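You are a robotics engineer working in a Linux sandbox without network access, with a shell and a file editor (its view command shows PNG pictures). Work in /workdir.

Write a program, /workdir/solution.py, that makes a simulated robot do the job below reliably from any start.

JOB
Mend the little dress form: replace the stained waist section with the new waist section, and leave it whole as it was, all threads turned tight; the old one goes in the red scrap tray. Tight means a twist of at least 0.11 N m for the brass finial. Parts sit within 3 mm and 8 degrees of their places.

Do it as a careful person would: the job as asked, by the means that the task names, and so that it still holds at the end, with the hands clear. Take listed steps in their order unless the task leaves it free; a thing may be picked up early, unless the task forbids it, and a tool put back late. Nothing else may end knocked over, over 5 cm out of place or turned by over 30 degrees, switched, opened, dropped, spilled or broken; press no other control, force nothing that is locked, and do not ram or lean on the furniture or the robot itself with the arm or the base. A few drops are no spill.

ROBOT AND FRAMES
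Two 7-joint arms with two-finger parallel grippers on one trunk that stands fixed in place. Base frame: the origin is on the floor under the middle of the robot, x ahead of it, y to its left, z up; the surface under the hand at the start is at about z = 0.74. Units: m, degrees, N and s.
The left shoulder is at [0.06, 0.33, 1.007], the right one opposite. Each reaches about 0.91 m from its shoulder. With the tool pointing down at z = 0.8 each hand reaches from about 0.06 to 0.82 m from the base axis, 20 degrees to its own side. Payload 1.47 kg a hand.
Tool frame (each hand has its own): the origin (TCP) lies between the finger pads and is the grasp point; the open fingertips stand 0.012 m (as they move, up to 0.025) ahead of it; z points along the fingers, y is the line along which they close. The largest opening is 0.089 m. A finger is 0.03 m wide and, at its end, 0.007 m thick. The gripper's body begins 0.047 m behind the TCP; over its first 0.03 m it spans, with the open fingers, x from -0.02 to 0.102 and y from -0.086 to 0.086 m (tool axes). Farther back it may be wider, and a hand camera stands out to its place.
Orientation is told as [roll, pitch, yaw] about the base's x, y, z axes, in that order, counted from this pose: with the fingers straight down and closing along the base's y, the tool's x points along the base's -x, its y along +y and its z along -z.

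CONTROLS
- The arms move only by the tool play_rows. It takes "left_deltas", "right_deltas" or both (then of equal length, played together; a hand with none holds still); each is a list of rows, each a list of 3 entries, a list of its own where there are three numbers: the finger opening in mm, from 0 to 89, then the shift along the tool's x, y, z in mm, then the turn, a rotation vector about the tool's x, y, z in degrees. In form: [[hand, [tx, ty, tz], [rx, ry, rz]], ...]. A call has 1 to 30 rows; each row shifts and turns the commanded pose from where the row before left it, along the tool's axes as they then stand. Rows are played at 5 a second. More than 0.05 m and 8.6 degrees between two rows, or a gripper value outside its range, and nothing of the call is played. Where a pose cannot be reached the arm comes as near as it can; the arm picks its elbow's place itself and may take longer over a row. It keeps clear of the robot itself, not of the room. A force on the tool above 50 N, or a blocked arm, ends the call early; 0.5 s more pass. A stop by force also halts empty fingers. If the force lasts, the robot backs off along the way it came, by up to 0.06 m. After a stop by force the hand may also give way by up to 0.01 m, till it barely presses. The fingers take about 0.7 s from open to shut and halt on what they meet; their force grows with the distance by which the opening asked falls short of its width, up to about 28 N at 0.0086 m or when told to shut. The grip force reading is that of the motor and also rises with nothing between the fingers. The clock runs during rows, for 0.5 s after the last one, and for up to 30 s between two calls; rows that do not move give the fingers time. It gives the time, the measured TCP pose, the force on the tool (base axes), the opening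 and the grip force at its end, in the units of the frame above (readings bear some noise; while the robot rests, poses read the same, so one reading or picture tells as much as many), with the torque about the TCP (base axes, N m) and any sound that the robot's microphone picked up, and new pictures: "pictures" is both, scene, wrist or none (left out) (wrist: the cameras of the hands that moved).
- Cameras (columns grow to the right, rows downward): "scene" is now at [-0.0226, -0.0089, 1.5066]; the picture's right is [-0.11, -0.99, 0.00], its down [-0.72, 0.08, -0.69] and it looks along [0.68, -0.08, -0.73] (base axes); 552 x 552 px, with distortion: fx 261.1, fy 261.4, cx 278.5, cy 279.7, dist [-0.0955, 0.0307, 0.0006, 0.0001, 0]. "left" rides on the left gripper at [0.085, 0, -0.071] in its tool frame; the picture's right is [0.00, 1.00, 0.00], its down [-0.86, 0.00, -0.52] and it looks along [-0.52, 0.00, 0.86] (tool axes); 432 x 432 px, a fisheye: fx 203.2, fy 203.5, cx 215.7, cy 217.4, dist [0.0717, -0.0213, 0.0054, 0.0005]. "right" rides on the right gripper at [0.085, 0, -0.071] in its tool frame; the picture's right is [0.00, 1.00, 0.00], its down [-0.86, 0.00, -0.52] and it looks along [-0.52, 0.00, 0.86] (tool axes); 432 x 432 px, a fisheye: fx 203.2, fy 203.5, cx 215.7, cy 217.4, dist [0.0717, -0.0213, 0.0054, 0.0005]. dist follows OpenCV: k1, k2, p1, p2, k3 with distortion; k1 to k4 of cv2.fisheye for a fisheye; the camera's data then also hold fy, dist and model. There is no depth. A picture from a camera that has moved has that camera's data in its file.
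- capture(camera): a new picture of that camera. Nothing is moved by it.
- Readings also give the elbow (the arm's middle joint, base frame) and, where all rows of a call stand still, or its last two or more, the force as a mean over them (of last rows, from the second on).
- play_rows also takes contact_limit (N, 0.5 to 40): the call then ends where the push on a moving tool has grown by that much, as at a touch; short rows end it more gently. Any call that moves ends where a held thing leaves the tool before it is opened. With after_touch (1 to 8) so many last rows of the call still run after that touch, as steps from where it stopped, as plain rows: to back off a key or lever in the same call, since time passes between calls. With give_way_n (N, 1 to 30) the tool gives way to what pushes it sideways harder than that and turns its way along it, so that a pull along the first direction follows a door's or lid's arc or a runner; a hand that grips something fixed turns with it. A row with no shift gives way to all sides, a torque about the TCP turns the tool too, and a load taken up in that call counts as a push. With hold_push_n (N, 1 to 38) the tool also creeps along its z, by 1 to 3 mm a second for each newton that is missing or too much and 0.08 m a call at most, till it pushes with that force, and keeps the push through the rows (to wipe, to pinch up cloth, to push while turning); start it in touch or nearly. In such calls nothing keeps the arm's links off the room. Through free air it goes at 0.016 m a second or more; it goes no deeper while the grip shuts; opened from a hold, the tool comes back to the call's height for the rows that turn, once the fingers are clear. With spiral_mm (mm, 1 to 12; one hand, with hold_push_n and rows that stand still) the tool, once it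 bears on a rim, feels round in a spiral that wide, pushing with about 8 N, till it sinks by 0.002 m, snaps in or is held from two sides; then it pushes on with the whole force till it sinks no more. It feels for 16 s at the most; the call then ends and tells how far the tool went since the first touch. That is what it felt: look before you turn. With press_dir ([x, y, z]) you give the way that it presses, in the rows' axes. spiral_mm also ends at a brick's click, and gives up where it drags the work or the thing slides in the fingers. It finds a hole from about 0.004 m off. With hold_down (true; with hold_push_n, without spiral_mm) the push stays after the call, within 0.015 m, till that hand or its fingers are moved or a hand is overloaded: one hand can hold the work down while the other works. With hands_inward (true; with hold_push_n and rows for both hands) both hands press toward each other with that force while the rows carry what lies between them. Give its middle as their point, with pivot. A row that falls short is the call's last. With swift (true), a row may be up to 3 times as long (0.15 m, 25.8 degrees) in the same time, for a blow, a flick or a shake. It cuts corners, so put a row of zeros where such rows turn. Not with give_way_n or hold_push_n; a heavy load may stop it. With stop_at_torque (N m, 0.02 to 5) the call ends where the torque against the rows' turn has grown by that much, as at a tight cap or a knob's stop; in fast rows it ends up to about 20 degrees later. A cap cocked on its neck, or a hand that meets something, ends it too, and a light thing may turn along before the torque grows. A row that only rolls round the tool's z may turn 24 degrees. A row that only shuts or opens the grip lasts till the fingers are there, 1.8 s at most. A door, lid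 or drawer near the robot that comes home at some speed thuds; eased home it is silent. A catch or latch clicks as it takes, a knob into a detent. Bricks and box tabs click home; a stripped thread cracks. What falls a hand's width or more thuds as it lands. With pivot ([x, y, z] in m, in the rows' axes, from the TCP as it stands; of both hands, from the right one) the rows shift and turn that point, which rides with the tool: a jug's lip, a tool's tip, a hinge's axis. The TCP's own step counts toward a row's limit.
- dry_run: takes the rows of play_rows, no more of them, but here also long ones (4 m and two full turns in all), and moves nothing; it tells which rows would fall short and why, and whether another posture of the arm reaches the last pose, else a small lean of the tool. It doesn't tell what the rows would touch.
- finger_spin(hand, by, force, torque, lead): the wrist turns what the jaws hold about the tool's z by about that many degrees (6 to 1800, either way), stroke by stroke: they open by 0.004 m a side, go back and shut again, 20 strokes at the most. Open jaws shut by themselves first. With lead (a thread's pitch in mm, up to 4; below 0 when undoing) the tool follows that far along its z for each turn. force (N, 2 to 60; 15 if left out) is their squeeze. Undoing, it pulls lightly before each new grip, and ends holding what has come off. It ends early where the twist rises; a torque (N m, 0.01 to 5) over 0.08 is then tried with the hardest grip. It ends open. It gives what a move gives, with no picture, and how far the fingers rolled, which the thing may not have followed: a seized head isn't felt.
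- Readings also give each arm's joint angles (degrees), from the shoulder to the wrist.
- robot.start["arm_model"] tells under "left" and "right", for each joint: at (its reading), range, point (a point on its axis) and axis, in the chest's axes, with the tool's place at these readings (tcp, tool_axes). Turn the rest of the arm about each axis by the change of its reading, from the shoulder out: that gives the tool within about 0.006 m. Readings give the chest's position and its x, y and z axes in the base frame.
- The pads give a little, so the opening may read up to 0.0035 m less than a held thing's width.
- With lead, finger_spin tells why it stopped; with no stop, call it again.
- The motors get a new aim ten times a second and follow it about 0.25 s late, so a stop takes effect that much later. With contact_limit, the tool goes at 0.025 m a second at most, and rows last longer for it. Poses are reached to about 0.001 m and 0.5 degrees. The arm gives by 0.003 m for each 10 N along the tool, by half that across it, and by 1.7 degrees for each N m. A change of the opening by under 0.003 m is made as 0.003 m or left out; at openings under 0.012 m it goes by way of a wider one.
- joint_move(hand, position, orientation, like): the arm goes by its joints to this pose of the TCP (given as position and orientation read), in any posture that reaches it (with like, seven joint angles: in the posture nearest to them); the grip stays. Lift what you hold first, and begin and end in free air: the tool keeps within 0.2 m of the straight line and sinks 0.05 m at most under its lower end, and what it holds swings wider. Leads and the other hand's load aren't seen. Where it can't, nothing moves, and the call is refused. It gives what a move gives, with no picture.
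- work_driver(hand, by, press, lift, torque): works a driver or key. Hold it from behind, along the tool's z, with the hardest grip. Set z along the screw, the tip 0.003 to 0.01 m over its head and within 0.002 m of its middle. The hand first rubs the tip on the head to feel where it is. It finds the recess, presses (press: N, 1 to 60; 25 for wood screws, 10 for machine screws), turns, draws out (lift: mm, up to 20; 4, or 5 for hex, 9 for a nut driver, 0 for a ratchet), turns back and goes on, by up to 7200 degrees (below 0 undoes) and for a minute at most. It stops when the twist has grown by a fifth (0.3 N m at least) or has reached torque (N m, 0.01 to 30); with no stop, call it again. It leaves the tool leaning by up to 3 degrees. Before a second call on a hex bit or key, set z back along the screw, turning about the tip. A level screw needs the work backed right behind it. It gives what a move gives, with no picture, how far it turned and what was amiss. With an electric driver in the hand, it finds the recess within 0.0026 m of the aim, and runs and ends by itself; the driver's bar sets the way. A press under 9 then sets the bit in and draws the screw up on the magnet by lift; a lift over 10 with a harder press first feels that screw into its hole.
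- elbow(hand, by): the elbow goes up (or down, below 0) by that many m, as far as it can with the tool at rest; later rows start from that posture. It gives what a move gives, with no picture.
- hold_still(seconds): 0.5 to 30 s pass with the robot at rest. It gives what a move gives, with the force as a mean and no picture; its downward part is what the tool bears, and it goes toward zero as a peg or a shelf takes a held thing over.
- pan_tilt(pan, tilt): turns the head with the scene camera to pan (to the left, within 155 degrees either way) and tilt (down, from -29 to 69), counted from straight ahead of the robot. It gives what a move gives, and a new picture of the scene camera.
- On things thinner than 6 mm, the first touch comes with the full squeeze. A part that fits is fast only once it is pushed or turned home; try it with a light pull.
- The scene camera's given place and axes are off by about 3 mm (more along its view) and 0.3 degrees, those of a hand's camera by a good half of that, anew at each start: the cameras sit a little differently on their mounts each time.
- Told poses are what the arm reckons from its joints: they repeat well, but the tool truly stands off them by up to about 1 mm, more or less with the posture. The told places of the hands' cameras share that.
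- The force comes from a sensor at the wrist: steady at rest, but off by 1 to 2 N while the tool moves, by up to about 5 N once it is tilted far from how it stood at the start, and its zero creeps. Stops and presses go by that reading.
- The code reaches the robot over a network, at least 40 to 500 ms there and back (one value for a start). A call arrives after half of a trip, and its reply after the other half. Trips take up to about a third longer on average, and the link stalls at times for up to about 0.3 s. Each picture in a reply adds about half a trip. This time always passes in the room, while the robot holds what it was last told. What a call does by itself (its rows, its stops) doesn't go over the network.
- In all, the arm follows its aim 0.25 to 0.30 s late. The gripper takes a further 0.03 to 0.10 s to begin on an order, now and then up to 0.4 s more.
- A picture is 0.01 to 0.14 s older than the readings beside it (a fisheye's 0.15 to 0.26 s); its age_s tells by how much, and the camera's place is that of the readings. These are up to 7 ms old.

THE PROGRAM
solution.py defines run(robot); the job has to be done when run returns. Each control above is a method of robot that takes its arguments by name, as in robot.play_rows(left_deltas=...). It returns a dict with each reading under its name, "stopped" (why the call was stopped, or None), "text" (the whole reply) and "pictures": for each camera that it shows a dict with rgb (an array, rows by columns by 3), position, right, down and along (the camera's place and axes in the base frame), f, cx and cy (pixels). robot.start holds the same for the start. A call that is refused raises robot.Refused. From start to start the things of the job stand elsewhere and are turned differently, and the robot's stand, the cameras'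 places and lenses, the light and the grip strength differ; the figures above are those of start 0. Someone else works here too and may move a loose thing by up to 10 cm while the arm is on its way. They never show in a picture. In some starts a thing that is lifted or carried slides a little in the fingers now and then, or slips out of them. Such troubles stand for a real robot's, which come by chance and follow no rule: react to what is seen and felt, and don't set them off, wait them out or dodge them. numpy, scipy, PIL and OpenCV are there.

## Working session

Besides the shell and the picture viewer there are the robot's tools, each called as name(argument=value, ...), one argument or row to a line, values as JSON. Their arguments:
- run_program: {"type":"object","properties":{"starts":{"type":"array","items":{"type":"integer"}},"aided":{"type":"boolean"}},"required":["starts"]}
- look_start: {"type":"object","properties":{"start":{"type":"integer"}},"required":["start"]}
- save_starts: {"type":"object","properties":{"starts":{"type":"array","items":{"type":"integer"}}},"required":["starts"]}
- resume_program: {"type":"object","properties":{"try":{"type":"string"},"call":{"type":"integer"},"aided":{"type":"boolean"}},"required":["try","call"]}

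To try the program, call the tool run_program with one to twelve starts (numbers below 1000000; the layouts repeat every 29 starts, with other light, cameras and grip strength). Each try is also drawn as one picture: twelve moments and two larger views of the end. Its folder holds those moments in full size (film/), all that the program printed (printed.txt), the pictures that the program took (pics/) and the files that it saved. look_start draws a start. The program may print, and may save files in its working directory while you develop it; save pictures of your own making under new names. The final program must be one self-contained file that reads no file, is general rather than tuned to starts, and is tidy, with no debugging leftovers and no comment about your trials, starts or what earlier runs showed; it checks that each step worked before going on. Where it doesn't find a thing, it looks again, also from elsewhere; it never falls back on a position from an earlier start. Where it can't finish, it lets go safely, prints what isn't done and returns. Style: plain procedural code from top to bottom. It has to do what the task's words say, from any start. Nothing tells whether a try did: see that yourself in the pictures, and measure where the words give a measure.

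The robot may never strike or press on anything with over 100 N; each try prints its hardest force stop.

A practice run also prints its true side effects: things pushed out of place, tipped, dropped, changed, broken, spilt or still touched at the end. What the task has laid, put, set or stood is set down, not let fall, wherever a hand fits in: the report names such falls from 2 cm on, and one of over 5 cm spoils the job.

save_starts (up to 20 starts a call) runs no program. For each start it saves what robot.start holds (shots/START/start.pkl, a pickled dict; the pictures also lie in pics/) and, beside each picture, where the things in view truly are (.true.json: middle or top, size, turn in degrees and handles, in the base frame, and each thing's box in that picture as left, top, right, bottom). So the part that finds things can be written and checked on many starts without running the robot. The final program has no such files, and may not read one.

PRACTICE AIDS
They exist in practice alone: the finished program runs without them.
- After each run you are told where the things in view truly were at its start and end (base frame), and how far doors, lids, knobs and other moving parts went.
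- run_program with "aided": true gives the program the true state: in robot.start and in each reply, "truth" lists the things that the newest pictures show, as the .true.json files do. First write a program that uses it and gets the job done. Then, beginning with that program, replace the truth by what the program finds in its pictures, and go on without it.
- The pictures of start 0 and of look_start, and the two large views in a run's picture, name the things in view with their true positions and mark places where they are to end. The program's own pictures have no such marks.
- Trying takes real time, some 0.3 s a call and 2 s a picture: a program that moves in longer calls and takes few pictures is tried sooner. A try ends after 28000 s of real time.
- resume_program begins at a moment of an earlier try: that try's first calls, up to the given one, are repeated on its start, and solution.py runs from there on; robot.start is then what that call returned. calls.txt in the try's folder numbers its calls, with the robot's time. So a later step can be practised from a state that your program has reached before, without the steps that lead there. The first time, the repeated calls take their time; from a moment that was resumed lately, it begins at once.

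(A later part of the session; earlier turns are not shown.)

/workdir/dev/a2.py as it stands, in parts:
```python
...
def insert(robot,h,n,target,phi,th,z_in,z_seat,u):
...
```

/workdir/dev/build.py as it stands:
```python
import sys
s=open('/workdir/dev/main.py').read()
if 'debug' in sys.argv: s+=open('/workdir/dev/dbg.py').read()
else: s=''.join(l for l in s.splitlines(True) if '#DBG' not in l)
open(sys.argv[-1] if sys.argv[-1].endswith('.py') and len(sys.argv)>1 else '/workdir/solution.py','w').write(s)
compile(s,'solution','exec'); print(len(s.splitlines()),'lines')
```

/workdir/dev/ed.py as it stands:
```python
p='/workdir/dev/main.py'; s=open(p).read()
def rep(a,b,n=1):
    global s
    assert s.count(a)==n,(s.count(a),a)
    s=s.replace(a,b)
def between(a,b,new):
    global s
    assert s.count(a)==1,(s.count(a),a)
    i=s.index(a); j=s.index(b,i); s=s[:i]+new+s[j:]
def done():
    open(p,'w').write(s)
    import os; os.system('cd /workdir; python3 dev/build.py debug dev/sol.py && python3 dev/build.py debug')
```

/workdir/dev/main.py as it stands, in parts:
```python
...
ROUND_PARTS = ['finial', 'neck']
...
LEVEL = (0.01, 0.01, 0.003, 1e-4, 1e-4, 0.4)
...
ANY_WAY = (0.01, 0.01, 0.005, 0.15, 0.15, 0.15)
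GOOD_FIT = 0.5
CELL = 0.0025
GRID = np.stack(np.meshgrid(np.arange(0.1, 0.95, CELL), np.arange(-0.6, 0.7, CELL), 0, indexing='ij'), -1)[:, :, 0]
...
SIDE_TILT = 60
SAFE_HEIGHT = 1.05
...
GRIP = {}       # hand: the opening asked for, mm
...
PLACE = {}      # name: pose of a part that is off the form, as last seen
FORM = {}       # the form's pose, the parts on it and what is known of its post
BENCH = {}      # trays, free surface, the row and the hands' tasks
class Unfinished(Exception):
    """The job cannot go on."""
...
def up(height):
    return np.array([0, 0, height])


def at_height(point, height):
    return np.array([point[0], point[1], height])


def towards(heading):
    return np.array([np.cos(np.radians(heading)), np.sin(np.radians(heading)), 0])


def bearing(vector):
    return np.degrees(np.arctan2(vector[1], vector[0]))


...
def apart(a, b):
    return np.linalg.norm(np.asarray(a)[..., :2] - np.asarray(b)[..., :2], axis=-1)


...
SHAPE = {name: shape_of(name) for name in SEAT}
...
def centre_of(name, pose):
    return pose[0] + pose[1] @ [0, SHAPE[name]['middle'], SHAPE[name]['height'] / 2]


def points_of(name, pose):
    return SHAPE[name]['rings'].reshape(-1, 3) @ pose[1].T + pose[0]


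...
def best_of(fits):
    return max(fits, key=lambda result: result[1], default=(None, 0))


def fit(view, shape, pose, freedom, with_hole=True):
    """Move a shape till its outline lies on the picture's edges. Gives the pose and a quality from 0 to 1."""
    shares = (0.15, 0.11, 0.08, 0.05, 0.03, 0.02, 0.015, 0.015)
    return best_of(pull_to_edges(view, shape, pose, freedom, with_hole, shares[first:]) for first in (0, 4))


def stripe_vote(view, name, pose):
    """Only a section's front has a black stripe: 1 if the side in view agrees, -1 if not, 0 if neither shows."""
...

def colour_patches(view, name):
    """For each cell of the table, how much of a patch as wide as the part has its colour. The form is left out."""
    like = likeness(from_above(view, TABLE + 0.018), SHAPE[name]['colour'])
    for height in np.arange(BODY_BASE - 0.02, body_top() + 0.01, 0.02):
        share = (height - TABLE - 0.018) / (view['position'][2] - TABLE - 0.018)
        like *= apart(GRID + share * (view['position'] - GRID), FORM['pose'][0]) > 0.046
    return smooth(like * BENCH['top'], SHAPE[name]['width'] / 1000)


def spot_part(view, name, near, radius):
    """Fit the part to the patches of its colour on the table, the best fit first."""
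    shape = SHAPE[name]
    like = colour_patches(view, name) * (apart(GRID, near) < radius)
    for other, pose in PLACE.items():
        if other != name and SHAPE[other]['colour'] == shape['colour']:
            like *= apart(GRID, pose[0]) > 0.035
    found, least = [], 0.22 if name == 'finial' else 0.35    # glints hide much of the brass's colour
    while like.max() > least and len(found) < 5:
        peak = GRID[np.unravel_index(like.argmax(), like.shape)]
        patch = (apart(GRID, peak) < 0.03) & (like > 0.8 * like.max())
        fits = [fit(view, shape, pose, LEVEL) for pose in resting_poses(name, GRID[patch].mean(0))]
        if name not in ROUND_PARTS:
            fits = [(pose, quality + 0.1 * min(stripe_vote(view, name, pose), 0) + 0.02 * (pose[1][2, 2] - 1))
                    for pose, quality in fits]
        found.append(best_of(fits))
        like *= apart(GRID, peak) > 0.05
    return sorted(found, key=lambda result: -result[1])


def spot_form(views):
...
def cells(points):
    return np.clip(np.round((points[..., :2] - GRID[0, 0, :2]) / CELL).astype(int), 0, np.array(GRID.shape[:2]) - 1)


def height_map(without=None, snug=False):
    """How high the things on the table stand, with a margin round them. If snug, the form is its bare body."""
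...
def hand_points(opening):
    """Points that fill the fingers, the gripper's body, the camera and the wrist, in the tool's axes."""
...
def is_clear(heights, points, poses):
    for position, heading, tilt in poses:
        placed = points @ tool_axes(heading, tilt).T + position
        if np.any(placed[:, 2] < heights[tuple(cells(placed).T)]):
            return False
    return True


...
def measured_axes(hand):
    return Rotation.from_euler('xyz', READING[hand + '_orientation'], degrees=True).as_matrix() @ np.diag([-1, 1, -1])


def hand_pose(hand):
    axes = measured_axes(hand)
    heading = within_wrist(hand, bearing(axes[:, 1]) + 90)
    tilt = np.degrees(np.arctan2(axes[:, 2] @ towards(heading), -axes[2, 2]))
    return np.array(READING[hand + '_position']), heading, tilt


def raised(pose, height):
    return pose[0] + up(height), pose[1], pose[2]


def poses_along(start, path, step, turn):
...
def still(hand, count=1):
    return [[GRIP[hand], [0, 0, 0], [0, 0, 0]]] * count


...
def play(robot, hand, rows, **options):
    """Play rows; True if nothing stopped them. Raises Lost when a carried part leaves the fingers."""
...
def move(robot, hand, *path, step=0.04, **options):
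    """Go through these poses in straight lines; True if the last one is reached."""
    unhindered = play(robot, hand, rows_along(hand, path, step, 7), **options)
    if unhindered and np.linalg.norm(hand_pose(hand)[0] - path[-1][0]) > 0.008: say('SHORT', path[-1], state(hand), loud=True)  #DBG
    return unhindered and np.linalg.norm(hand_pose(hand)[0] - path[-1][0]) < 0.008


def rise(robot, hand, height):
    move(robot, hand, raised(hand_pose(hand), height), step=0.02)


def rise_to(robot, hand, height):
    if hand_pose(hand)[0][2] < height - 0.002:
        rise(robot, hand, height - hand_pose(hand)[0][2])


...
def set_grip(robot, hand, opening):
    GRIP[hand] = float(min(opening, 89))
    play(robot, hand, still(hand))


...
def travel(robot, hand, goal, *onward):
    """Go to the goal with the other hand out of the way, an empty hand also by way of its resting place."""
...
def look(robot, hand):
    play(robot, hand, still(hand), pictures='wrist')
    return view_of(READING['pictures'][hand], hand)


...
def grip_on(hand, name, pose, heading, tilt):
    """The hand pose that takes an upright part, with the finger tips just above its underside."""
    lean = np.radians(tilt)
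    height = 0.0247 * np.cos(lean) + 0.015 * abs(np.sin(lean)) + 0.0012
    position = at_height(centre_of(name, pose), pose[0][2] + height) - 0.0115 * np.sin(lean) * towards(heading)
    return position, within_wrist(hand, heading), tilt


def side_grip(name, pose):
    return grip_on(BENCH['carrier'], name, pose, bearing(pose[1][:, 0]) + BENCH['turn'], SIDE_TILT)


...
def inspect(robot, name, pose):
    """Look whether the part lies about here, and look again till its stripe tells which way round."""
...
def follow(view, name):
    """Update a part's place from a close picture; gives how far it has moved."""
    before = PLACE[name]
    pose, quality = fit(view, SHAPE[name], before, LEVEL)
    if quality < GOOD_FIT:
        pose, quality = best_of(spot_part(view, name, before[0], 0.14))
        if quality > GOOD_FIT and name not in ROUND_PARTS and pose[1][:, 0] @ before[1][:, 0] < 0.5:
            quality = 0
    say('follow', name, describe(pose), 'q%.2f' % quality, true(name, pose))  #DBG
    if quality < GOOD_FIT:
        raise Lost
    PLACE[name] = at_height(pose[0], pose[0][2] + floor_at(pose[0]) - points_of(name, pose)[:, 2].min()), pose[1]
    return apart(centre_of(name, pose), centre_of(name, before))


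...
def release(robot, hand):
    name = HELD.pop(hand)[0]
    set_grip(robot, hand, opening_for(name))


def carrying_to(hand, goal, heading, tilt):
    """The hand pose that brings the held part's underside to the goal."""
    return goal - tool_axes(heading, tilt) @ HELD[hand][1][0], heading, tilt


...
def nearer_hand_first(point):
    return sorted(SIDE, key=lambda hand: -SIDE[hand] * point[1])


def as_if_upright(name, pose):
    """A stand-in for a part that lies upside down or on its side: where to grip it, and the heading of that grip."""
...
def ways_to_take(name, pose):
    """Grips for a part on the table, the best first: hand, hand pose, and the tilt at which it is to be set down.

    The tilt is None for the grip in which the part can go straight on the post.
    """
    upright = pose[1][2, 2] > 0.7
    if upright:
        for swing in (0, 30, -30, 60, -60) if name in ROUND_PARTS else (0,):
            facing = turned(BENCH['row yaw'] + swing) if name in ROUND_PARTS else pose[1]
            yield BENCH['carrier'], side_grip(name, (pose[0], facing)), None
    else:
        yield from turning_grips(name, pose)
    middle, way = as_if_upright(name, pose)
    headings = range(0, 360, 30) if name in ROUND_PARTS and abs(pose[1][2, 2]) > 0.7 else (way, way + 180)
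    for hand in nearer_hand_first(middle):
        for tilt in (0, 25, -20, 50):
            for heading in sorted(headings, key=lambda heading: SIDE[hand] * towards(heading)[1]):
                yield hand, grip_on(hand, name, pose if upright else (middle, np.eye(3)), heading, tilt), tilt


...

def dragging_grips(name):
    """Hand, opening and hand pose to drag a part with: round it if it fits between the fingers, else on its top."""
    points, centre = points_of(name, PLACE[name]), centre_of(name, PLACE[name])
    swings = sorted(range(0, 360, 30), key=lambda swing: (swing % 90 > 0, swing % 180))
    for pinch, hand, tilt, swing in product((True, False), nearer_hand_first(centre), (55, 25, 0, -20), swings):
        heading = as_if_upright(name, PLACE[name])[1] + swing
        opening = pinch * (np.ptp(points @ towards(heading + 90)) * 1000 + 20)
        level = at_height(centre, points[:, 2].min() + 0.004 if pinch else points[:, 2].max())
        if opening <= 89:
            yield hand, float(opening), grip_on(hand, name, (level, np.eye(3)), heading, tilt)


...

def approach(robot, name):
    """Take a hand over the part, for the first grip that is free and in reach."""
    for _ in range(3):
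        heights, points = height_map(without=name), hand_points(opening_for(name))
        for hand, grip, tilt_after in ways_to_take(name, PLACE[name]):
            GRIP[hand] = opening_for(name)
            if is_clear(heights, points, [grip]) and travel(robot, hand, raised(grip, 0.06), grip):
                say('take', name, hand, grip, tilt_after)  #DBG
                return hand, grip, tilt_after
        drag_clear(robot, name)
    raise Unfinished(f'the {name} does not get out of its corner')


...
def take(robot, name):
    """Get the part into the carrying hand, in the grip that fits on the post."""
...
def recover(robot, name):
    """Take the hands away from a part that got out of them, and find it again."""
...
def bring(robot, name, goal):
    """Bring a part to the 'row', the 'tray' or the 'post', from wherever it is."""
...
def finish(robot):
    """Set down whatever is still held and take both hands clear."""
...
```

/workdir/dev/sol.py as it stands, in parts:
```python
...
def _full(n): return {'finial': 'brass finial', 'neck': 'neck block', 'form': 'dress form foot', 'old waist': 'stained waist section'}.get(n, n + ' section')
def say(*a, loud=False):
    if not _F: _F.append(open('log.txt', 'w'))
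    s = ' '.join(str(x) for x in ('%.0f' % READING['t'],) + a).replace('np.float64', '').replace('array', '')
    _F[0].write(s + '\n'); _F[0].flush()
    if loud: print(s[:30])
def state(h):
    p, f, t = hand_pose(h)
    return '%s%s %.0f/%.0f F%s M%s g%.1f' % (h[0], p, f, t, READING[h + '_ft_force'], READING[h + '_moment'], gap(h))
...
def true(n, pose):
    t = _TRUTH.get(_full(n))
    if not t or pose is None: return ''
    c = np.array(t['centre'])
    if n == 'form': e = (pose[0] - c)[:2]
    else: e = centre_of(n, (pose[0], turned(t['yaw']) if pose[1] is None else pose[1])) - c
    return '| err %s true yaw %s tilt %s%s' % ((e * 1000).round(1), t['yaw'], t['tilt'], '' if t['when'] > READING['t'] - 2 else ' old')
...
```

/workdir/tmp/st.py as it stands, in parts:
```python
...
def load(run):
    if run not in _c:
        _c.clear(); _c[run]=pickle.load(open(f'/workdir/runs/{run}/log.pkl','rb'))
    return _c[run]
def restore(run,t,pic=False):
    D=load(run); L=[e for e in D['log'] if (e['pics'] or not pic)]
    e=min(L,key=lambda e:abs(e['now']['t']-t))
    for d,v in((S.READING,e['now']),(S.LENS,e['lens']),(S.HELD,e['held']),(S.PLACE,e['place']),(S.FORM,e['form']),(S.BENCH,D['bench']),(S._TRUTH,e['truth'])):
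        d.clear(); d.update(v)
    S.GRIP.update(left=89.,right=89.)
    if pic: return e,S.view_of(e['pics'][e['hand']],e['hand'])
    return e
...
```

```bash
cd /workdir && cp tmp/final_064.py solution.py; grep -v " form \| lens\| bias\| top \| held " runs/070_start3014/log.txt | cut -c1-170 | head -90
```

```text
216 row left left 0.37
222 search finial [('[0.5525 0.1314 0.7603] yaw 102 up -0.48', (0.44))]
232 inspect finial [0.5371 0.1465 0.7536] yaw -15 up 0.00 q0.48 0 | err [-2.4  1.1 -4.4] true yaw -72.0 tilt 73
238 search finial [('[0.5376 0.1471 0.7532] yaw -22 up 0.00', (0.55))]
242 inspect finial [0.5387 0.1469 0.7532] yaw -16 up 0.00 q0.57 -1 | err [-1.   1.1 -4.8] true yaw -72.0 tilt 73
242 ---- finial row
254 DRAG finial 46.89999999999992 (([0.5459, 0.1448, 0.7714]), (-16.455978314028442), 55) [-0.9659  0.2588  0.    ] l[0.5441 0.1437 0.7723] -17/55 F[-3.0, -0.3, 2.0] M[-0
258 dragged l[0.4714 0.1672 0.7724] -17/55 F[1.7, 0.4, 3.5] M[-0.11, 0.03, -0.12] g27.5
266 inspect finial [0.4766 0.1636 0.7586] yaw -20 up -0.48 q0.74 -1 | err [-0.4 -1.5 -1.7] true yaw -175.0 tilt 119
270 take finial left (([0.484 , 0.1609, 0.7659]), (-199.98505323483067), 0) 0
271 follow finial [0.474  0.1646 0.7618] yaw -16 up -0.48 q0.84 | err [-2.7  0.4  1.6] true yaw -175.0 tilt 119
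276 follow finial [0.4724 0.1653 0.7633] yaw -19 up -0.48 q0.74 | err [-4.5  0.5  3.1] true yaw -175.0 tilt 119
277 grip finial l[0.4835 0.1611 0.766 ] -200/-0 F[0.2, -0.2, 0.1] M[0.0, 0.03, -0.01] g27.5
309 SLIP finial l[ 0.3448 -0.156   0.8052] -93/-1 F[-0.3, -0.2, 0.3] M[0.0, -0.05, -0.01] g12.8
309 RECOVER finial [ 0.3448 -0.156   0.8052]
313 SHORT (([ 0.3447, -0.1562,  1.17  ]), (-93.10087265443588), (-0.5000015229548755)) l[ 0.3448 -0.1551  0.8771] -93/-0 F[-0.2, 0.0, 0.2] M[-0.01, -0.03, -0.01] g88.4
318 SHORT (([0.27, 0.45, 1.27]), (-93.1005235969148), (-0.30000091382488603)) l[0.289  0.283  1.1616] -93/-0 F[0.1, -0.2, 0.4] M[0.02, -0.01, -0.02] g88.4
318 UNWIND l[0.289  0.283  1.1616] -93/-0 F[0.1, -0.2, 0.4] M[0.02, -0.01, -0.02] g88.4 [166.1, 16.6, -162.1, 100.8, -175.2, -94.5, 90.8]
318 NO WAY
319 SHORT (([0.27, 0.45, 1.27]), (-100.40209443869826), (-0.24001827738847842)) l[0.2883 0.2855 1.1613] -93/-0 F[0.2, -0.4, 0.1] M[0.04, 0.02, -0.02] g88.4
319 UNWIND l[0.2883 0.2855 1.1613] -93/-0 F[0.2, -0.4, 0.1] M[0.04, 0.02, -0.02] g88.4 [165.7, 16.7, -162.2, 101.0, -175.3, -94.5, 90.2]
319 NO WAY
320 SHORT (([0.27, 0.45, 1.27]), (-104.10183263386098), (-0.2100159927149186)) l[0.2888 0.289  1.1623] -93/-0 F[0.1, -0.2, 0.3] M[0.01, 0.0, -0.02] g88.4
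320 UNWIND l[0.2888 0.289  1.1623] -93/-0 F[0.1, -0.2, 0.3] M[0.01, 0.0, -0.02] g88.4 [165.3, 16.7, -162.6, 100.7, -175.4, -94.7, 89.5]
332 search finial [('[ 0.4194 -0.1325  0.7528] yaw 75 up -0.00', (0.65))]
340 inspect finial [ 0.4189 -0.1319  0.7528] yaw 74 up -0.00 q0.91 -1 | err [-0.4  1.4 -1.2] true yaw -16.0 tilt 90
344 take finial right (([ 0.4262, -0.1069,  0.7701]), (73.78919978991632), -30) 60
346 follow finial [ 0.4197 -0.1323  0.7542] yaw 74 up 0.00 q0.85 | err [0.3 1.  0.2] true yaw -16.0 tilt 90
350 follow finial [ 0.4208 -0.1294  0.7549] yaw 74 up 0.00 q0.64 | err [1.4 3.9 0.9] true yaw -16.0 tilt 90
352 grip finial r[ 0.4252 -0.1077  0.7696] 74/-30 F[-0.1, 1.1, 1.2] M[-0.01, 0.02, -0.01] g27.3
358 SLIP finial r[ 0.3549 -0.3913  0.8036] 30/60 F[-0.5, 0.3, -0.5] M[0.02, -0.09, -0.06] g12.8
358 RECOVER finial [ 0.3549 -0.3913  0.8036]
370 search finial [('[ 0.3661 -0.3719  0.7395] yaw -91 up 1.00', (0.58))]
374 inspect finial [ 0.3657 -0.3731  0.74  ] yaw -84 up 1.00 q0.84 -1 | err [-0.3  0.9 -0. ] true yaw -93.0 tilt 0
394 grip neck l[0.6073 0.1148 0.976 ] -77/60 F[-0.2, 0.3, 0.6] M[0.04, -0.01, 0.0] g28.7
407    TEXT None ['heard: thud']
409 DROPPED neck
412 TRUTH {'name': 'neck block', 'centre': [0.482, 0.288, 0.755], 'size': [0.029, 0.029, 0.02], 'yaw': -55.0, 'tilt': 90, 'foot_top_z': [0.739, 0.77], 'when': 412.4}
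412 RECOVER neck [0.5645 0.1581 1.0499]
419 on post neck {0.949: (0.03), 0.967: (0.06), 0.981: (0.08)}
425 search neck [('[0.4855 0.2801 0.7537] yaw 123 up -0.00', (0.69)), ('[0.7845 0.572  0.7552] yaw -176 up 0.00', (0.56)), ('[0.7902 0.5235 0.755 ] yaw -44 up 0.00', (0.5
434 inspect neck [0.4744 0.2826 0.7528] yaw 35 up -0.00 q0.90 0 | err [ 0.6  0.3 -2.2] true yaw -55.0 tilt 90
434 ---- neck row
436 take neck left (([0.4958, 0.2974, 0.7701]), (34.738398036537575), -30) 60
437 follow neck [0.4752 0.283  0.7538] yaw 35 up -0.00 q0.83 | err [ 1.4  0.7 -1.2] true yaw -55.0 tilt 90
442 follow neck [0.4759 0.2835 0.7543] yaw 35 up -0.00 q0.74 | err [ 2.2  1.2 -0.7] true yaw -55.0 tilt 90
443 grip neck l[0.4955 0.2979 0.7703] 35/-30 F[-0.8, -0.3, 0.7] M[0.06, -0.15, -0.01] g28.7
457 down neck 0.9 l[ 0.3698 -0.2991  0.7662] -90/60 F[-0.6, 0.3, 1.5] M[0.09, -0.05, 0.07] g28.7
462 follow neck [ 0.3702 -0.3155  0.7414] yaw -90 up 1.00 q0.78 | err [ 0.2 -0.5  1.4] true yaw -96.0 tilt 0
463 take neck left (([ 0.3702, -0.3055,  0.7665]), (-90.0), 60) None
464 follow neck [ 0.3704 -0.3154  0.7421] yaw -88 up 1.00 q0.81 | err [ 0.4 -0.4  2.1] true yaw -96.0 tilt 0
469 follow neck [ 0.3704 -0.3149  0.7424] yaw -87 up 1.00 q0.82 | err [0.4 0.1 2.4] true yaw -96.0 tilt 0
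470 grip neck l[ 0.3701 -0.3059  0.7667] -90/60 F[-0.9, 0.1, 0.7] M[0.06, -0.07, 0.09] g28.7
472 SLIP neck l[ 0.3698 -0.3062  0.8072] -90/60 F[-1.0, -0.1, 0.9] M[0.1, -0.08, 0.11] g12.8
472 RECOVER neck [ 0.3698 -0.3062  0.8072]
484 search neck [('[ 0.3695 -0.3031  0.7395] yaw -90 up 1.00', (0.9)), ('[ 0.2698 -0.4836  0.7542] yaw 0 up -0.00', (0.34)), ('[ 0.471  -0.4831  0.7546] yaw -4 up -0.00',
490 inspect neck [ 0.3693 -0.3034  0.7401] yaw -90 up 1.00 q0.89 -1 | err [0.3 0.6 0.1] true yaw -102.0 tilt 0
509 grip shoulder l[0.6107 0.1203 0.9529] -88/60 F[-0.3, 0.1, 0.9] M[0.06, -0.06, 0.07] g45.5
524    TEXT None ['heard: thud']
526 DROPPED shoulder
529 TRUTH {'name': 'shoulder section', 'centre': [0.538, 0.142, 0.758], 'size': [0.092, 0.047, 0.022], 'yaw': -97.0, 'tilt': 18, 'foot_top_z': [0.739, 0.776], 'when': 529
529 RECOVER shoulder [0.5445 0.1392 1.0504]
533 on post shoulder {0.927: (0.12), 0.967: (0.05), 0.981: (0.07)}
539 search shoulder [('[0.7473 0.5235 0.7385] yaw -167 up 1.00', (0.3))]
543 search shoulder [('[0.5342 0.142  0.7621] yaw -92 up -1.00', (0.63))]
552 inspect shoulder [0.5375 0.1402 0.7452] yaw -93 up 1.00 q0.46 1 | err [ 0.1 -1.8 -1.8] true yaw -97.0 tilt 18
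562 search shoulder [('[0.5373 0.1391 0.7614] yaw -100 up -1.00', (0.56)), ('[0.8449 0.4621 0.7409] yaw 145 up 1.00', (0.43)), ('[ 0.9501 -0.1849  0.7636] yaw 22 up -1.00
577 inspect shoulder [0.5401 0.1375 0.7428] yaw 91 up 1.00 q0.51 1 | err [ 1.5 -4.5 -4.2] true yaw -97.0 tilt 18
577 ---- shoulder row
588 DRAG shoulder 0.0 (([0.5394, 0.1476, 0.7925]), (-89.36873521822457), 55) [-0.9659  0.2588  0.    ] l[0.5388 0.1476 0.7971] -89/55 F[-0.7, 0.5, 1.4] M[0.05, -0.05, 0.0
592 SHORT (([0.4621, 0.1683, 0.7971]), (-89.36873521822457), 55) l[0.4622 0.1687 0.7883] -89/55 F[-0.6, 0.2, 0.7] M[0.06, -0.05, 0.04] g0.0
592 dragged l[0.4622 0.1687 0.7883] -89/55 F[-0.6, 0.2, 0.7] M[0.06, -0.05, 0.04] g0.0
600 inspect shoulder [0.5407 0.1424 0.7391] yaw -98 up 1.00 q0.46 1 | err [ 3.3  0.3 -7.9] true yaw -97.0 tilt 18
600 RECOVER shoulder [0.4222 0.1516 0.8705]
609 on post shoulder {0.927: (0.23), 0.967: (-0.0), 0.981: (0.01)}
614 search shoulder []
618 search shoulder [('[0.5404 0.1393 0.7411] yaw -96 up 1.00', (0.63))]
622 inspect shoulder [0.5404 0.1382 0.7425] yaw 90 up 1.00 q0.47 1 | err [ 1.8 -3.8 -4.5] true yaw -97.0 tilt 18
632 search shoulder [('[0.5438 0.1385 0.74  ] yaw 87 up 1.00', (0.5)), ('[0.6336 0.3406 0.7447] yaw 77 up 1.00', (0.42)), ('[0.8216 0.4608 0.7426] yaw 164 up 1.00', (0.38
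645 inspect shoulder [0.5383 0.1398 0.744 ] yaw -92 up 1.00 q0.44 1 | err [ 0.9 -2.2 -3. ] true yaw -97.0 tilt 18
656 inspect shoulder None q0.00 None 
663 search shoulder [('[0.5341 0.1421 0.762 ] yaw 85 up -1.00', (0.57)), ('[0.8508 0.4874 0.7624] yaw 34 up -1.00', (0.34))]
668 inspect shoulder [0.5406 0.1381 0.7427] yaw 91 up 1.00 q0.44 1 | err [ 2.  -3.9 -4.3] true yaw -97.0 tilt 18
679 search shoulder [('[0.6337 0.3309 0.744 ] yaw 78 up 1.00', (0.46)), ('[0.7933 0.4309 0.7409] yaw 149 up 1.00', (0.34)), ('[0.7241 0.4309 0.7404] yaw 31 up 1.00', (0.2
691 inspect shoulder None q0.00 None 
691 FAILED the shoulder is not to be found
705 grip chest l[0.6079 0.1257 0.9319] -92/60 F[-0.1, 0.3, 1.4] M[0.1, -0.09, 0.07] g54.8
727 DROPPED chest
731 TRUTH {'name': 'chest section', 'centre': [0.614, 0.2, 0.764], 'size': [0.086, 0.057, 0.022], 'yaw': -89.0, 'tilt': 2, 'foot_top_z': [0.752, 0.777], 'when': 731.1}
731 RECOVER chest [0.6114 0.2098 1.0503]
```

```bash
cd /workdir && grep -v " form \| lens\| bias\| top \| held " runs/070_start3014/log.txt | cut -c1-150 | sed -n '91,200p' | grep -v "SHORT\|on post" | sed 's/ F\[.*//'
```

```text
742 search chest [('[0.6215 0.1984 0.7424] yaw -86 up 1.00', (0.7)), ('[0.5345 0.141  0.7398] yaw 83 up 1.00', (0.51)), ('[0.9455 0.6043 0.7414] yaw -
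748 inspect chest [0.6206 0.2013 0.7459] yaw -86 up 1.00 q0.73 1 | err [ 2.9  1.  -7.1] true yaw -89.0 tilt 2
748 ---- chest row
760 take chest left (([0.6166, 0.2049, 0.7754]), (93.92363049760354), -20) -20
761 follow chest [0.6174 0.2023 0.7534] yaw -89 up 1.00 q0.71 | err [-0.3  2.3  0.4] true yaw -89.0 tilt 2
763 take chest left (([0.6136, 0.2062, 0.7695]), (91.29630589082643), -20) -20
764 follow chest [0.6176 0.2021 0.7523] yaw -89 up 1.00 q0.69 | err [-0.1  2.  -0.7] true yaw -89.0 tilt 2
768 follow chest [0.6177 0.2025 0.7527] yaw -88 up 1.00 q0.60 | err [ 0.   2.4 -0.3] true yaw -89.0 tilt 2
772 grip chest l[0.6137 0.2064 0.7691] 91/-20
784 down chest -3.5 l[ 0.3701 -0.1153  0.7657] 90/-20
788 follow chest [ 0.3746 -0.1202  0.7389] yaw -90 up 1.00 q0.86 | err [-0.1  0.8 -1.1] true yaw -90.0 tilt 0
802 inspect chest [ 0.3752 -0.1204  0.7392] yaw -90 up 1.00 q0.96 1 | err [ 0.5  0.6 -0.8] true yaw -90.0 tilt 0
812 take chest left (([ 0.3715, -0.1104,  0.7658]), (-89.88319161248552), 60) None
813 follow chest [ 0.3738 -0.121   0.7416] yaw -90 up 1.00 q0.91 | err [-0.9 -0.   1.6] true yaw -90.0 tilt 0
817 follow chest [ 0.3741 -0.1207  0.7419] yaw -90 up 1.00 q0.91 | err [-0.6  0.3  1.9] true yaw -90.0 tilt 0
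819 grip chest l[ 0.3712 -0.1111  0.7659] -90/60
825 down chest 0.1 l[ 0.3713 -0.1104  0.7661] -90/60
830 follow chest [ 0.3739 -0.1206  0.742 ] yaw -90 up 1.00 q0.91 | err [-0.8  0.4  2. ] true yaw -90.0 tilt 0
845 grip bust l[0.6071 0.1265 0.9093] -94/60
867 DROPPED bust
871 TRUTH {'name': 'bust section', 'centre': [0.517, 0.261, 0.757], 'size': [0.078, 0.058, 0.022], 'yaw': 113.0, 'tilt': 169, 'foot_top_z': [0.737, 0.
871 RECOVER bust [0.5393 0.1703 1.0494]
882 search bust [('[0.5232 0.2658 0.7624] yaw 113 up -1.00', (0.79)), ('[0.5434 0.1365 0.7402] yaw -90 up 1.00', (0.35)), ('[ 0.3628 -0.0914  0.7401] 
887 inspect bust [0.523  0.2637 0.7664] yaw 117 up -1.00 q0.66 1 | err [ 2.1  0.7 -1.6] true yaw 113.0 tilt 169
887 ---- bust row
902 take bust left (([0.5191, 0.2573, 0.7659]), (117.21008317534728), 0) 0
902 follow bust [0.5221 0.2631 0.7683] yaw 111 up -1.00 q0.53 | err [1.  0.5 0.3] true yaw 113.0 tilt 169
907 follow bust [0.5225 0.2646 0.7701] yaw 116 up -1.00 q0.45 | err [1.5 1.7 2.1] true yaw 113.0 tilt 169
907 RECOVER bust [0.5189 0.2574 0.7661]
926 search bust [('[0.5216 0.2636 0.7389] yaw -61 up 1.00', (0.79)), ('[0.9481 0.6043 0.7423] yaw -131 up 1.00', (0.38)), ('[0.5335 0.1407 0.7397] yaw
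932 inspect bust [0.5232 0.2639 0.7659] yaw 115 up -1.00 q0.62 1 | err [ 2.2  1.  -2.1] true yaw 113.0 tilt 169
947 take bust left (([0.5192, 0.2576, 0.7659]), (115.33059865242876), 0) 0
948 follow bust [0.5224 0.2633 0.7681] yaw 110 up -1.00 q0.51 | err [1.3 0.7 0.1] true yaw 113.0 tilt 169
952 follow bust [0.5226 0.2641 0.7693] yaw 114 up -1.00 q0.45 | err [1.5 1.3 1.3] true yaw 113.0 tilt 169
952 RECOVER bust [0.5196 0.2578 0.7669]
971 search bust [('[0.5212 0.2633 0.7402] yaw -59 up 1.00', (0.82)), ('[0.9323 0.5989 0.7403] yaw 31 up 1.00', (0.35)), ('[0.8523 0.4812 0.7392] yaw 5
978 inspect bust [0.5226 0.2636 0.7669] yaw 116 up -1.00 q0.60 1 | err [ 1.7  0.6 -1.1] true yaw 113.0 tilt 169
992 take bust left (([0.5187, 0.2572, 0.7659]), (116.31587392895426), 0) 0
993 follow bust [0.5225 0.2631 0.768 ] yaw 110 up -1.00 q0.51 | err [1.4 0.5 0. ] true yaw 113.0 tilt 169
998 follow bust [0.5224 0.2642 0.7695] yaw 114 up -1.00 q0.44 | err [1.3 1.4 1.5] true yaw 113.0 tilt 169
998 RECOVER bust [0.5186 0.2573 0.7666]
1017 search bust [('[0.5214 0.2638 0.7395] yaw -62 up 1.00', (0.76)), ('[0.5336 0.1405 0.7398] yaw -99 up 1.00', (0.36)), ('[0.9346 0.5997 0.7401] yaw
1022 inspect bust [0.5228 0.2635 0.7663] yaw 116 up -1.00 q0.62 1 | err [ 1.8  0.6 -1.7] true yaw 113.0 tilt 169
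1037 take bust left (([0.5188, 0.2572, 0.7659]), (115.76904107949122), 0) 0
1038 follow bust [0.5223 0.2634 0.7688] yaw 111 up -1.00 q0.54 | err [1.2 0.8 0.8] true yaw 113.0 tilt 169
1042 follow bust [0.5223 0.2633 0.7676] yaw 112 up -1.00 q0.51 | err [ 1.2  0.7 -0.4] true yaw 113.0 tilt 169
1044 grip bust l[0.5224 0.2571 0.7723] 116/-1
1051 down bust -1.3 l[ 0.3729 -0.0209  0.7714] 95/0
1056 follow bust [ 0.3779 -0.0167  0.7627] yaw 88 up -1.00 q0.84 | err [0.4 0.6 0.8] true yaw 88.0 tilt 180
1070 inspect bust [ 0.3791 -0.0162  0.7599] yaw 88 up -1.00 q0.87 1 | err [ 1.7  1.  -2.1] true yaw 88.0 tilt 180
1075 take bust right (([ 0.3747, -0.021 ,  0.7698]), (87.6870892598684), -40) 60
1076 follow bust [ 0.3785 -0.0169  0.7614] yaw 87 up -1.00 q0.70 | err [ 1.1  0.3 -0.6] true yaw 88.0 tilt 180
1081 follow bust [ 0.3779 -0.0167  0.7622] yaw 85 up -1.00 q0.68 | err [0.5 0.7 0.2] true yaw 88.0 tilt 180
1082 grip bust r[ 0.3743 -0.0208  0.7702] 88/-40
1092 down bust -0.4 r[0.3698 0.0066 0.7702] 90/60
1096 LAY FLAT bust r[ 0.3695 -0.0184  0.7703] 90/61
1104 inspect bust [ 0.3773 -0.0314  0.7382] yaw -111 up 1.00 q0.91 1 | err [-0.8 -0.8 -1.8] true yaw -111.0 tilt 0
1112 UNWIND r[ 0.351  -0.224   1.1596] 0/0
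1122 inspect bust [ 0.3796 -0.0307  0.7383] yaw -112 up 1.00 q0.87 1 | err [ 1.5 -0.1 -1.7] true yaw -111.0 tilt 0
1132 take bust left (([ 0.3792, -0.0198,  0.7649]), (-111.54886138615791), 60) None
1133 follow bust [ 0.378  -0.0307  0.7408] yaw -111 up 1.00 q0.95 | err [-0.1 -0.1  0.8] true yaw -111.0 tilt 0
1138 follow bust [ 0.378  -0.0306  0.7403] yaw -111 up 1.00 q0.95 | err [-0.1 -0.   0.3] true yaw -111.0 tilt 0
1139 grip bust l[ 0.3803 -0.0197  0.7657] -112/60
1146 down bust -0.2 l[ 0.3732 -0.0037  0.7657] -90/60
1151 follow bust [ 0.377  -0.0156  0.7412] yaw -89 up 1.00 q0.95 | err [-0.4  0.3  1.2] true yaw -89.0 tilt 0
1160 END
```

```bash
cd /workdir/dev && cat > e14.py <<'E'
import ed; from ed import *
rep('''def colour_patches(view, name):''','''def with_slant(view, name, pose, quality):
    """Improve on a section's level fit where it may lean on the form's foot or on a tray's rim."""
    centre = centre_of(name, pose)
    on_rim = any(0.035 < apart(centre, BENCH[tray]) < 0.14 for tray in ('tray', 'spares'))
    if name in ROUND_PARTS or not (on_rim or apart(centre, FORM['pose'][0]) < 0.11):
        return pose, quality
    slants = [Rotation.from_rotvec(0.2 * towards(way)).as_matrix() @ pose[1] for way in (0, 90, 180, 270)]
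    starts = [(centre - centre_of(name, (up(-0.003), axes)), axes) for axes in slants]
    slanting, better = best_of(fit(view, SHAPE[name], start, ANY_WAY) for start in starts)
    return (slanting, better) if better > quality + 0.1 else (pose, quality)


def colour_patches(view, name):''')
rep('''        if name not in ROUND_PARTS:
            fits = [(pose, quality + 0.1 * min(stripe_vote(view, name, pose), 0) + 0.02 * (pose[1][2, 2] - 1))
''','''        if name not in ROUND_PARTS:
            for upside, front in product((1, -1), repeat=2):
                along = best_of(fits)[0][1][:, 0]
                alike = [(pose, quality) for pose, quality in fits
                         if upside * pose[1][2, 2] > 0 and front * pose[1][:, 0] @ along > 0]
                fits += [with_slant(view, name, *best_of(alike))] if alike else []
            fits = [(pose, quality + 0.1 * min(stripe_vote(view, name, pose), 0) + 0.02 * (pose[1][2, 2] - 1))
''')
rep('''    pose, quality = fit(view, SHAPE[name], before, LEVEL)
    if quality < GOOD_FIT:
        pose, quality = best_of(spot_part''','''    pose, quality = with_slant(view, name, *fit(view, SHAPE[name], before, LEVEL))
    if quality < GOOD_FIT:
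        pose, quality = best_of(spot_part''')
done()
E
cp main.py main_070.py; python3 e14.py; cd ..; cp tmp/final_064.py solution.py; cat > tmp/g70.py <<'E'
import sys,time; sys.path.insert(0,'/workdir/tmp'); from st import *
for name,ts,tr in (('shoulder',(539,543,552,562,577,600,614,618,622,632,645,668),(.538,.142)),('chest',(742,748,761,768),(.614,.2)),('bust',(882,887,902,907,926,932,952,971,998),(.517,.261))):
  for t in ts:
    D=load('070_start3014'); t0=max(e['now']['t'] for e in D['log'] if e['pics'] and e['now']['t']<t+.6)
    e,v=restore('070_start3014',t0,True); S.PLACE.pop(name,None); c=time.process_time()
    p,q=S.best_of(S.spot_part(v,name,np.array([*tr,0]),.06))
    print(name,t,'cam z %.2f'%v['position'][2],*(('q%.2f yaw %.0f tilt %.0f vote %d'%(q,S.bearing(p[1][:,0]),np.degrees(np.arccos(np.clip(p[1][2,2],-1,1))),S.stripe_vote(v,name,p)),S.true(name,p)) if p else ()),'%.1fs'%(time.process_time()-c))
E
python3 tmp/g70.py
```

```text
1517 lines
1517 lines
shoulder 539 cam z 1.16 0.1s
shoulder 543 cam z 1.16 q0.76 yaw -97 tilt 19 vote 0 | err [-1.3 -1.2 -2.4] true yaw -97.0 tilt 18 1.1s
shoulder 552 cam z 0.94 q0.79 yaw -96 tilt 19 vote 0 | err [-3.4 -0.   1.6] true yaw -97.0 tilt 18 1.1s
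shoulder 562 cam z 1.16 q0.68 yaw 80 tilt 7 vote 0 | err [ 4.4  3.8 -1.3] true yaw -97.0 tilt 18 1.1s
shoulder 577 cam z 0.94 q0.77 yaw -96 tilt 18 vote 0 | err [-2.5 -0.6  0.9] true yaw -97.0 tilt 18 1.1s
shoulder 600 cam z 0.94 q0.68 yaw 83 tilt 21 vote 0 | err [-2.6 -0.3 -0. ] true yaw -97.0 tilt 18 1.1s
shoulder 614 cam z 1.16 0.1s
shoulder 618 cam z 1.16 q0.78 yaw -96 tilt 17 vote 0 | err [-0.3 -1.9 -4.6] true yaw -97.0 tilt 18 1.1s
shoulder 622 cam z 0.94 q0.76 yaw -103 tilt 21 vote 0 | err [-3.8  2.3  3.1] true yaw -97.0 tilt 18 1.1s
shoulder 632 cam z 1.16 q0.59 yaw -106 tilt 164 vote 0 | err [-2.1 -8.2 -5. ] true yaw -97.0 tilt 18 1.1s
shoulder 645 cam z 0.94 q0.74 yaw -96 tilt 18 vote 0 | err [-3.6  0.1  2.1] true yaw -97.0 tilt 18 1.1s
shoulder 668 cam z 0.94 q0.79 yaw -97 tilt 19 vote 0 | err [-3.3 -0.1  2.1] true yaw -97.0 tilt 18 1.2s
chest 742 cam z 1.16 q0.70 yaw -86 tilt 0 vote 1 | err [  3.8  -1.8 -10.6] true yaw -89.0 tilt 2 1.1s
chest 748 cam z 1.02 q0.83 yaw -88 tilt 2 vote 1 | err [-0.5  0.7 -2.7] true yaw -89.0 tilt 2 1.1s
chest 761 cam z 0.87 q0.61 yaw -94 tilt 8 vote 0 | err [ 1.2 -7.6 -3.6] true yaw -89.0 tilt 2 2.5s
chest 768 cam z 0.81 q0.84 yaw -89 tilt 2 vote 0 | err [-0.   1.8  0. ] true yaw -89.0 tilt 2 3.5s
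bust 882 cam z 1.16 q0.79 yaw 113 tilt 180 vote 1 | err [ 2.1  3.1 -5.6] true yaw 113.0 tilt 169 0.9s
bust 887 cam z 0.94 q0.85 yaw 113 tilt 170 vote 0 | err [ 1.6  0.8 -1.9] true yaw 113.0 tilt 169 0.9s
bust 902 cam z 0.90 q0.79 yaw 113 tilt 170 vote 0 | err [ 0.3  0.8 -0.3] true yaw 113.0 tilt 169 0.9s
bust 907 cam z 0.84 q0.69 yaw 113 tilt 170 vote 0 | err [ 0.8  0.6 -0.1] true yaw 113.0 tilt 169 1.9s
bust 926 cam z 1.16 q0.79 yaw -61 tilt 0 vote 0 | err [ 0.7  0.4 -7.1] true yaw 113.0 tilt 169 0.9s
bust 932 cam z 0.94 q0.87 yaw 114 tilt 169 vote 0 | err [ 1.4  0.9 -1.6] true yaw 113.0 tilt 169 0.9s
bust 952 cam z 0.84 q0.75 yaw 113 tilt 170 vote 0 | err [ 0.9  0.4 -0.5] true yaw 113.0 tilt 169 1.9s
bust 971 cam z 1.16 q0.82 yaw -59 tilt 0 vote 0 | err [ 0.4  0.  -5.8] true yaw 113.0 tilt 169 0.9s
bust 998 cam z 0.84 q0.70 yaw 113 tilt 169 vote 0 | err [0.7 0.5 0. ] true yaw 113.0 tilt 169 1.9s
```

```bash
cd /workdir/dev && cat > e15.py <<'E'
import ed; from ed import *
rep('''def colour_patches(view, name):''','''def ways_round(view, name, fits):
    """A section's best fit for each way up and each way round, with its stripe counted in."""
    along = best_of(fits)[0][1][:, 0]
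    for upside, front in product((1, -1), repeat=2):
        alike = [(pose, quality) for pose, quality in fits
                 if upside * pose[1][2, 2] > 0 and front * pose[1][:, 0] @ along > 0]
        if alike:
            pose, quality = with_slant(view, name, *best_of(alike))
            yield pose, quality + 0.1 * min(stripe_vote(view, name, pose), 0) + 0.02 * (pose[1][2, 2] - 1)


def colour_patches(view, name):''')
between('''        if name not in ROUND_PARTS:
            for upside, front in product''','''        like *= apart(GRID, peak) > 0.05''','''        found.append(best_of(fits if name in ROUND_PARTS else ways_round(view, name, fits)))
''')
rep('''            yield BENCH['carrier'], side_grip(name, (pose[0], facing)), None
''','''            yield BENCH['carrier'], side_grip(name, (pose[0], facing)), None if pose[1][2, 2] > 0.997 else SIDE_TILT
''')
between('def dragging_grips(name):','def approach','''def roomy_ways(name):
    """The directions in which a part gets more room, the best first."""
    centre = centre_of(name, PLACE[name])
    free = (height_map(without=name) == 0) & BENCH['top'] & (apart(GRID, BENCH['spares']) > 0.08)
    room = np.minimum(cv2.distanceTransform(np.uint8(free), cv2.DIST_L2, 5) * CELL, 0.05)
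    room += 0.3 * np.minimum(apart(GRID, FORM['pose'][0]), 0.2) - 0.05 * GRID[..., 0]
    ways = [towards(way) for way in range(0, 360, 15)]
    return sorted(ways, key=lambda way: -room[tuple(cells(centre + np.outer([0.03, 0.06, 0.09], way)).T)].sum())[:13]


def ways_to_drag(name):
    """Free ways to drag a part: pinched, pushed or pressed on its top. Gives manner, hand, opening and two poses."""
    points, centre = points_of(name, PLACE[name]), centre_of(name, PLACE[name])
    with_part, without_part = height_map(snug=True), height_map(without=name, snug=True)
    levels = {'pinch': points[:, 2].min() + 0.004, 'push': centre[2] - 0.004, 'press': points[:, 2].max()}
    headings = as_if_upright(name, PLACE[name])[1] + np.array([0, 180, 90, 270, 30, 210, 60, 240, 120, 300, 150, 330])
    for manner, way, heading in product(levels, roomy_ways(name), headings):
        opening = float(np.ptp(points @ towards(heading + 90)) * 1000 + 20) if manner == 'pinch' else 0.0
        behind = ((centre - points) @ way).max() + 0.033 if manner == 'push' else 0
        fingers, place = hand_points(max(opening, 30)), (at_height(centre - behind * way, levels[manner]), np.eye(3))
        for tilt, hand in product((55, 25, 0, -20) if opening <= 89 else (), nearer_hand_first(centre)):
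            start = grip_on(hand, name, place, heading, tilt)
            end = start[0] + 0.09 * way, *start[1:]
            if (is_clear(with_part if behind else without_part, fingers, [start])
                    and is_clear(without_part, fingers, poses_along(start, [end], 0.02, 5))):
                yield manner, hand, opening, start, end


def drag_clear(robot, name):
    """Get a part out of a tight corner, or away from the form's foot."""
    for manner, hand, opening, start, end in ways_to_drag(name):
        GRIP[hand] = opening
        if travel(robot, hand, raised(start, 0.03), start, end):
            move(robot, hand, raised(start, -0.01 * (manner == 'press')), step=0.004, contact_limit=2.5)
            set_grip(robot, hand, min(opening, 13))
            say('DRAG', manner, name, opening, start, end[0], state(hand), loud=True)  #DBG
            pressing = {'hold_push_n': 3, 'press_dir': (-measured_axes(hand)[2]).tolist()}
            move(robot, hand, (at_height(end[0], hand_pose(hand)[0][2]), *end[1:]), step=0.005,
                 **(pressing if manner == 'press' else {'contact_limit': 8}))
            say('dragged', state(hand))  #DBG
            set_grip(robot, hand, opening)
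            rise(robot, hand, 0.06)
            if not inspect(robot, name, (PLACE[name][0] + 0.7 * (end[0] - start[0]), PLACE[name][1])):
                raise Lost
            return
    raise Unfinished(f'the {name} lies where no hand can take it')


''')
done()
E
python3 e15.py; cd ..; cat > tmp/g71.py <<'E'
import sys,time,itertools; sys.path.insert(0,'/workdir/tmp'); from st import *
for name,t,tr in (('shoulder',577,(.538,.142)),('finial',242,(.556,.141))):
    D=load('070_start3014'); t0=max(e['now']['t'] for e in D['log'] if e['pics'] and e['now']['t']<t+.6)
    e,v=restore('070_start3014',t0,True); S.PLACE.pop(name,None)
    p,q=S.best_of(S.spot_part(v,name,np.array([*tr,0]),.06)); S.PLACE[name]=p; c=time.process_time()
    for m,h,o,a,b in itertools.islice(S.ways_to_drag(name),6): print(name,m,h,round(o),a[0],round(a[1]),a[2],b[0],'%.1fs'%(time.process_time()-c))
E
python3 tmp/g71.py; cat > dev/y3.py <<'E'

def drop_at_foot(robot, name, way, distance, height):
    take(robot, name); hand = BENCH['carrier']
    _, heading, tilt = hand_pose(hand)
    goal = carrying_to(hand, at_height(FORM['pose'][0] + distance * towards(way), height), heading, tilt)
    move(robot, hand, (at_height(goal[0], hand_pose(hand)[0][2]), *goal[1:])); move(robot, hand, goal, step=0.01, contact_limit=2)
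    release(robot, hand); play(robot, hand, still(hand, 5))
    rise_to(robot, hand, SAFE_HEIGHT)
    look(robot, hand); say('DROPPED', _TRUTH.get(_full(name)))
    recover(robot, name)
def go(robot):
    for name, step in (('shoulder', None), ('chest', (180, 0.078, 0.79)), ('bust', (200, 0.08, 0.79))):
        try:
            if step: drop_at_foot(robot, name, *step)
            else: recover(robot, name)
            bring(robot, name, 'row')
        except Lost:
            recover(robot, name); bring(robot, name, 'row')
        except Unfinished as reason:
            say('FAILED', reason, loud=True)
    finish(robot)
E
python3 dev/res.py dev/y3.py 070_start3014:529
```

```text
1529 lines
1529 lines
shoulder push left 0 [0.5835 0.2025 0.7826] -66 55 [0.5199 0.1389 0.7826] 0.4s
shoulder push right 0 [0.5835 0.2025 0.7826] -66 55 [0.5199 0.1389 0.7826] 0.4s
shoulder push left 0 [0.5841 0.1962 0.7845] -216 -20 [0.5205 0.1326 0.7845] 0.4s
shoulder push right 0 [0.5841 0.1962 0.7845] 144 -20 [0.5205 0.1326 0.7845] 0.4s
shoulder push left 0 [0.5703 0.2175 0.7826] -66 55 [0.5253 0.1396 0.7826] 0.5s
shoulder push right 0 [0.5703 0.2175 0.7826] -66 55 [0.5253 0.1396 0.7826] 0.5s
finial pinch left 47 [0.5459 0.1448 0.7714] -16 55 [0.459  0.1681 0.7714] 0.1s
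finial pinch right 47 [0.5459 0.1448 0.7714] -16 55 [0.459  0.1681 0.7714] 0.1s
finial pinch left 47 [0.5459 0.1448 0.7714] -16 55 [0.468  0.1898 0.7714] 0.1s
finial pinch right 47 [0.5459 0.1448 0.7714] -16 55 [0.468  0.1898 0.7714] 0.1s
finial pinch left 47 [0.5459 0.1448 0.7714] -16 55 [0.4823 0.2084 0.7714] 0.1s
finial pinch right 47 [0.5459 0.1448 0.7714] -16 55 [0.4823 0.2084 0.7714] 0.1s
070_start3014 t 529.2 call ['362', '529.2', 's', 'play_rows']
```

resume_program(
  try="070_start3014",
  call=362,
  aided=true,
)

```text
start 3014: the program ran to its end; ended at 511 s after 2 calls; force stops 1, the hardest at 65 N; side effects: none; picture: runs/071_start3014/film.png
truly, at the start (base frame, m): dress form foot middle [0.61, 0.105, 0.86], turned -78.0 degrees; seat section middle [0.612, 0.106, 0.806], turned -78.0 degrees; hip section middle [0.612, 0.105, 0.828], turned -78.0 degrees; new waist section middle [0.614, 0.302, 0.755], turned -94.0 degrees; rib section middle [0.607, 0.104, 0.872], turned -78.0 degrees; bust section middle [0.605, 0.104, 0.894], turned -78.0 degrees; chest section middle [0.606, 0.104, 0.916], turned -78.0 degrees; shoulder section middle [0.611, 0.105, 0.938], turned -78.0 degrees; neck block middle [0.61, 0.105, 0.959], turned -78.0 degrees; brass finial middle [0.61, 0.105, 0.986], turned -78.0 degrees; stained waist section middle [0.61, 0.105, 0.85], turned -78.0 degrees; red scrap tray top [0.619, -0.064, 0.744], turned -90.0 degrees
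truly, at the end (base frame, m): dress form foot middle [0.61, 0.105, 0.86], turned -78.0 degrees; seat section middle [0.612, 0.106, 0.806], turned -79.0 degrees; hip section middle [0.612, 0.106, 0.828], turned -79.0 degrees; new waist section middle [0.614, 0.302, 0.755], turned -94.0 degrees; rib section middle [0.607, 0.105, 0.872], turned -79.0 degrees; bust section middle [0.605, 0.104, 0.894], turned -79.0 degrees; chest section middle [0.606, 0.104, 0.916], turned -78.0 degrees; shoulder section middle [0.61, 0.105, 0.938], turned -78.0 degrees; neck block middle [0.61, 0.105, 0.959], turned -81.0 degrees; brass finial middle [0.341, -0.158, 0.752], turned -84.0 degrees; stained waist section middle [0.61, 0.105, 0.85], turned -79.0 degrees; red scrap tray top [0.619, -0.064, 0.744], turned -90.0 degrees; pressing cloth middle [0.57, 0.541, 0.756], its own corners [[0.523, 0.646, 0.741], [0.51, 0.5, 0.74], [0.628, 0.487, 0.741], [0.639, 0.636, 0.741]], 30% lying open
509 RECOVER shoulder [0.2474 0
{hand + '_deltas': rows[first:first + 30]}, **options))
                   ~~~~~~~~~~~~~~~^^^^^^^^^^^^^^^^^^^^^^^^^^^^^^^^^^^^^^^^^^^^^^^^^^^^^^^^^
           ~~~~~~~~~~~~^^
Refused: row 1 steps farther than a row can; nothing moved
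```

```bash
cd /workdir && cp tmp/final_064.py solution.py; grep -v " form \| lens\| bias\| top \| held \| on post\| follow " runs/071_start3014/log.txt | sed 's/ F\[.*//' | cut -c1-150 | head -60
```

```text
509 RECOVER shoulder [0.2474 0.5726 0.9123]
510 CRASH Traceback (most recent call last):
  File "solution.py", line 1560, in run
    try: go(robot)
         ~~^^^^^^^
  File "solution.py", line 1544, in go
    else: recover(robot, name)
          ~~~~~~~^^^^^^^^^^^^^
  File "solution.py", line 1376, in recover
    rise_to(robot, hand, near[2] + 0.06 if apart(near, FORM['pose'][0]) > 0.08 else SAFE_HEIGHT)
    ~~~~~~~^^^^^^^^^^^^^^^^^^^^^^^^^^^^^^^^^^^^^^^^^^^^^^^^^^^^^^^^^^^^^^^^^^^^^^^^^^^^^^^^^^^^^
  File "solution.py", line 528, in rise_to
    rise(robot, hand, height - hand_pose(hand)[0][2])
    ~~~~^^^^^^^^^^^^^^^^^^^^^^^^^^^^^^^^^^^^^^^^^^^^^
  File "solution.py", line 523, in rise
    move(robot, hand, raised(hand_pose(hand), height), step=0.02)
    ~~~~^^^^^^^^^^^^^^^^^^^^^^^^^^^^^^^^^^^^^^^^^^^^^^^^^^^^^^^^^
  File "solution.py", line 517, in move
    unhindered = play(robot, hand, rows_along(hand, path, step, 7), **options)
  File "solution.py", line 504, in play
    READING.update(robot.play_rows(**{hand + '_deltas': rows[first:first + 30]}, **options))
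                   ~~~~~~~~~~~~~~~^^^^^^^^^^^^^^^^^^^^^^^^^^^^^^^^^^^^^^^^^^^^^^^^^^^^^^^^^
           ~~~~~~~~~~~~^^
Refused: row 1 steps farther than a row can; nothing moved

510 END
```

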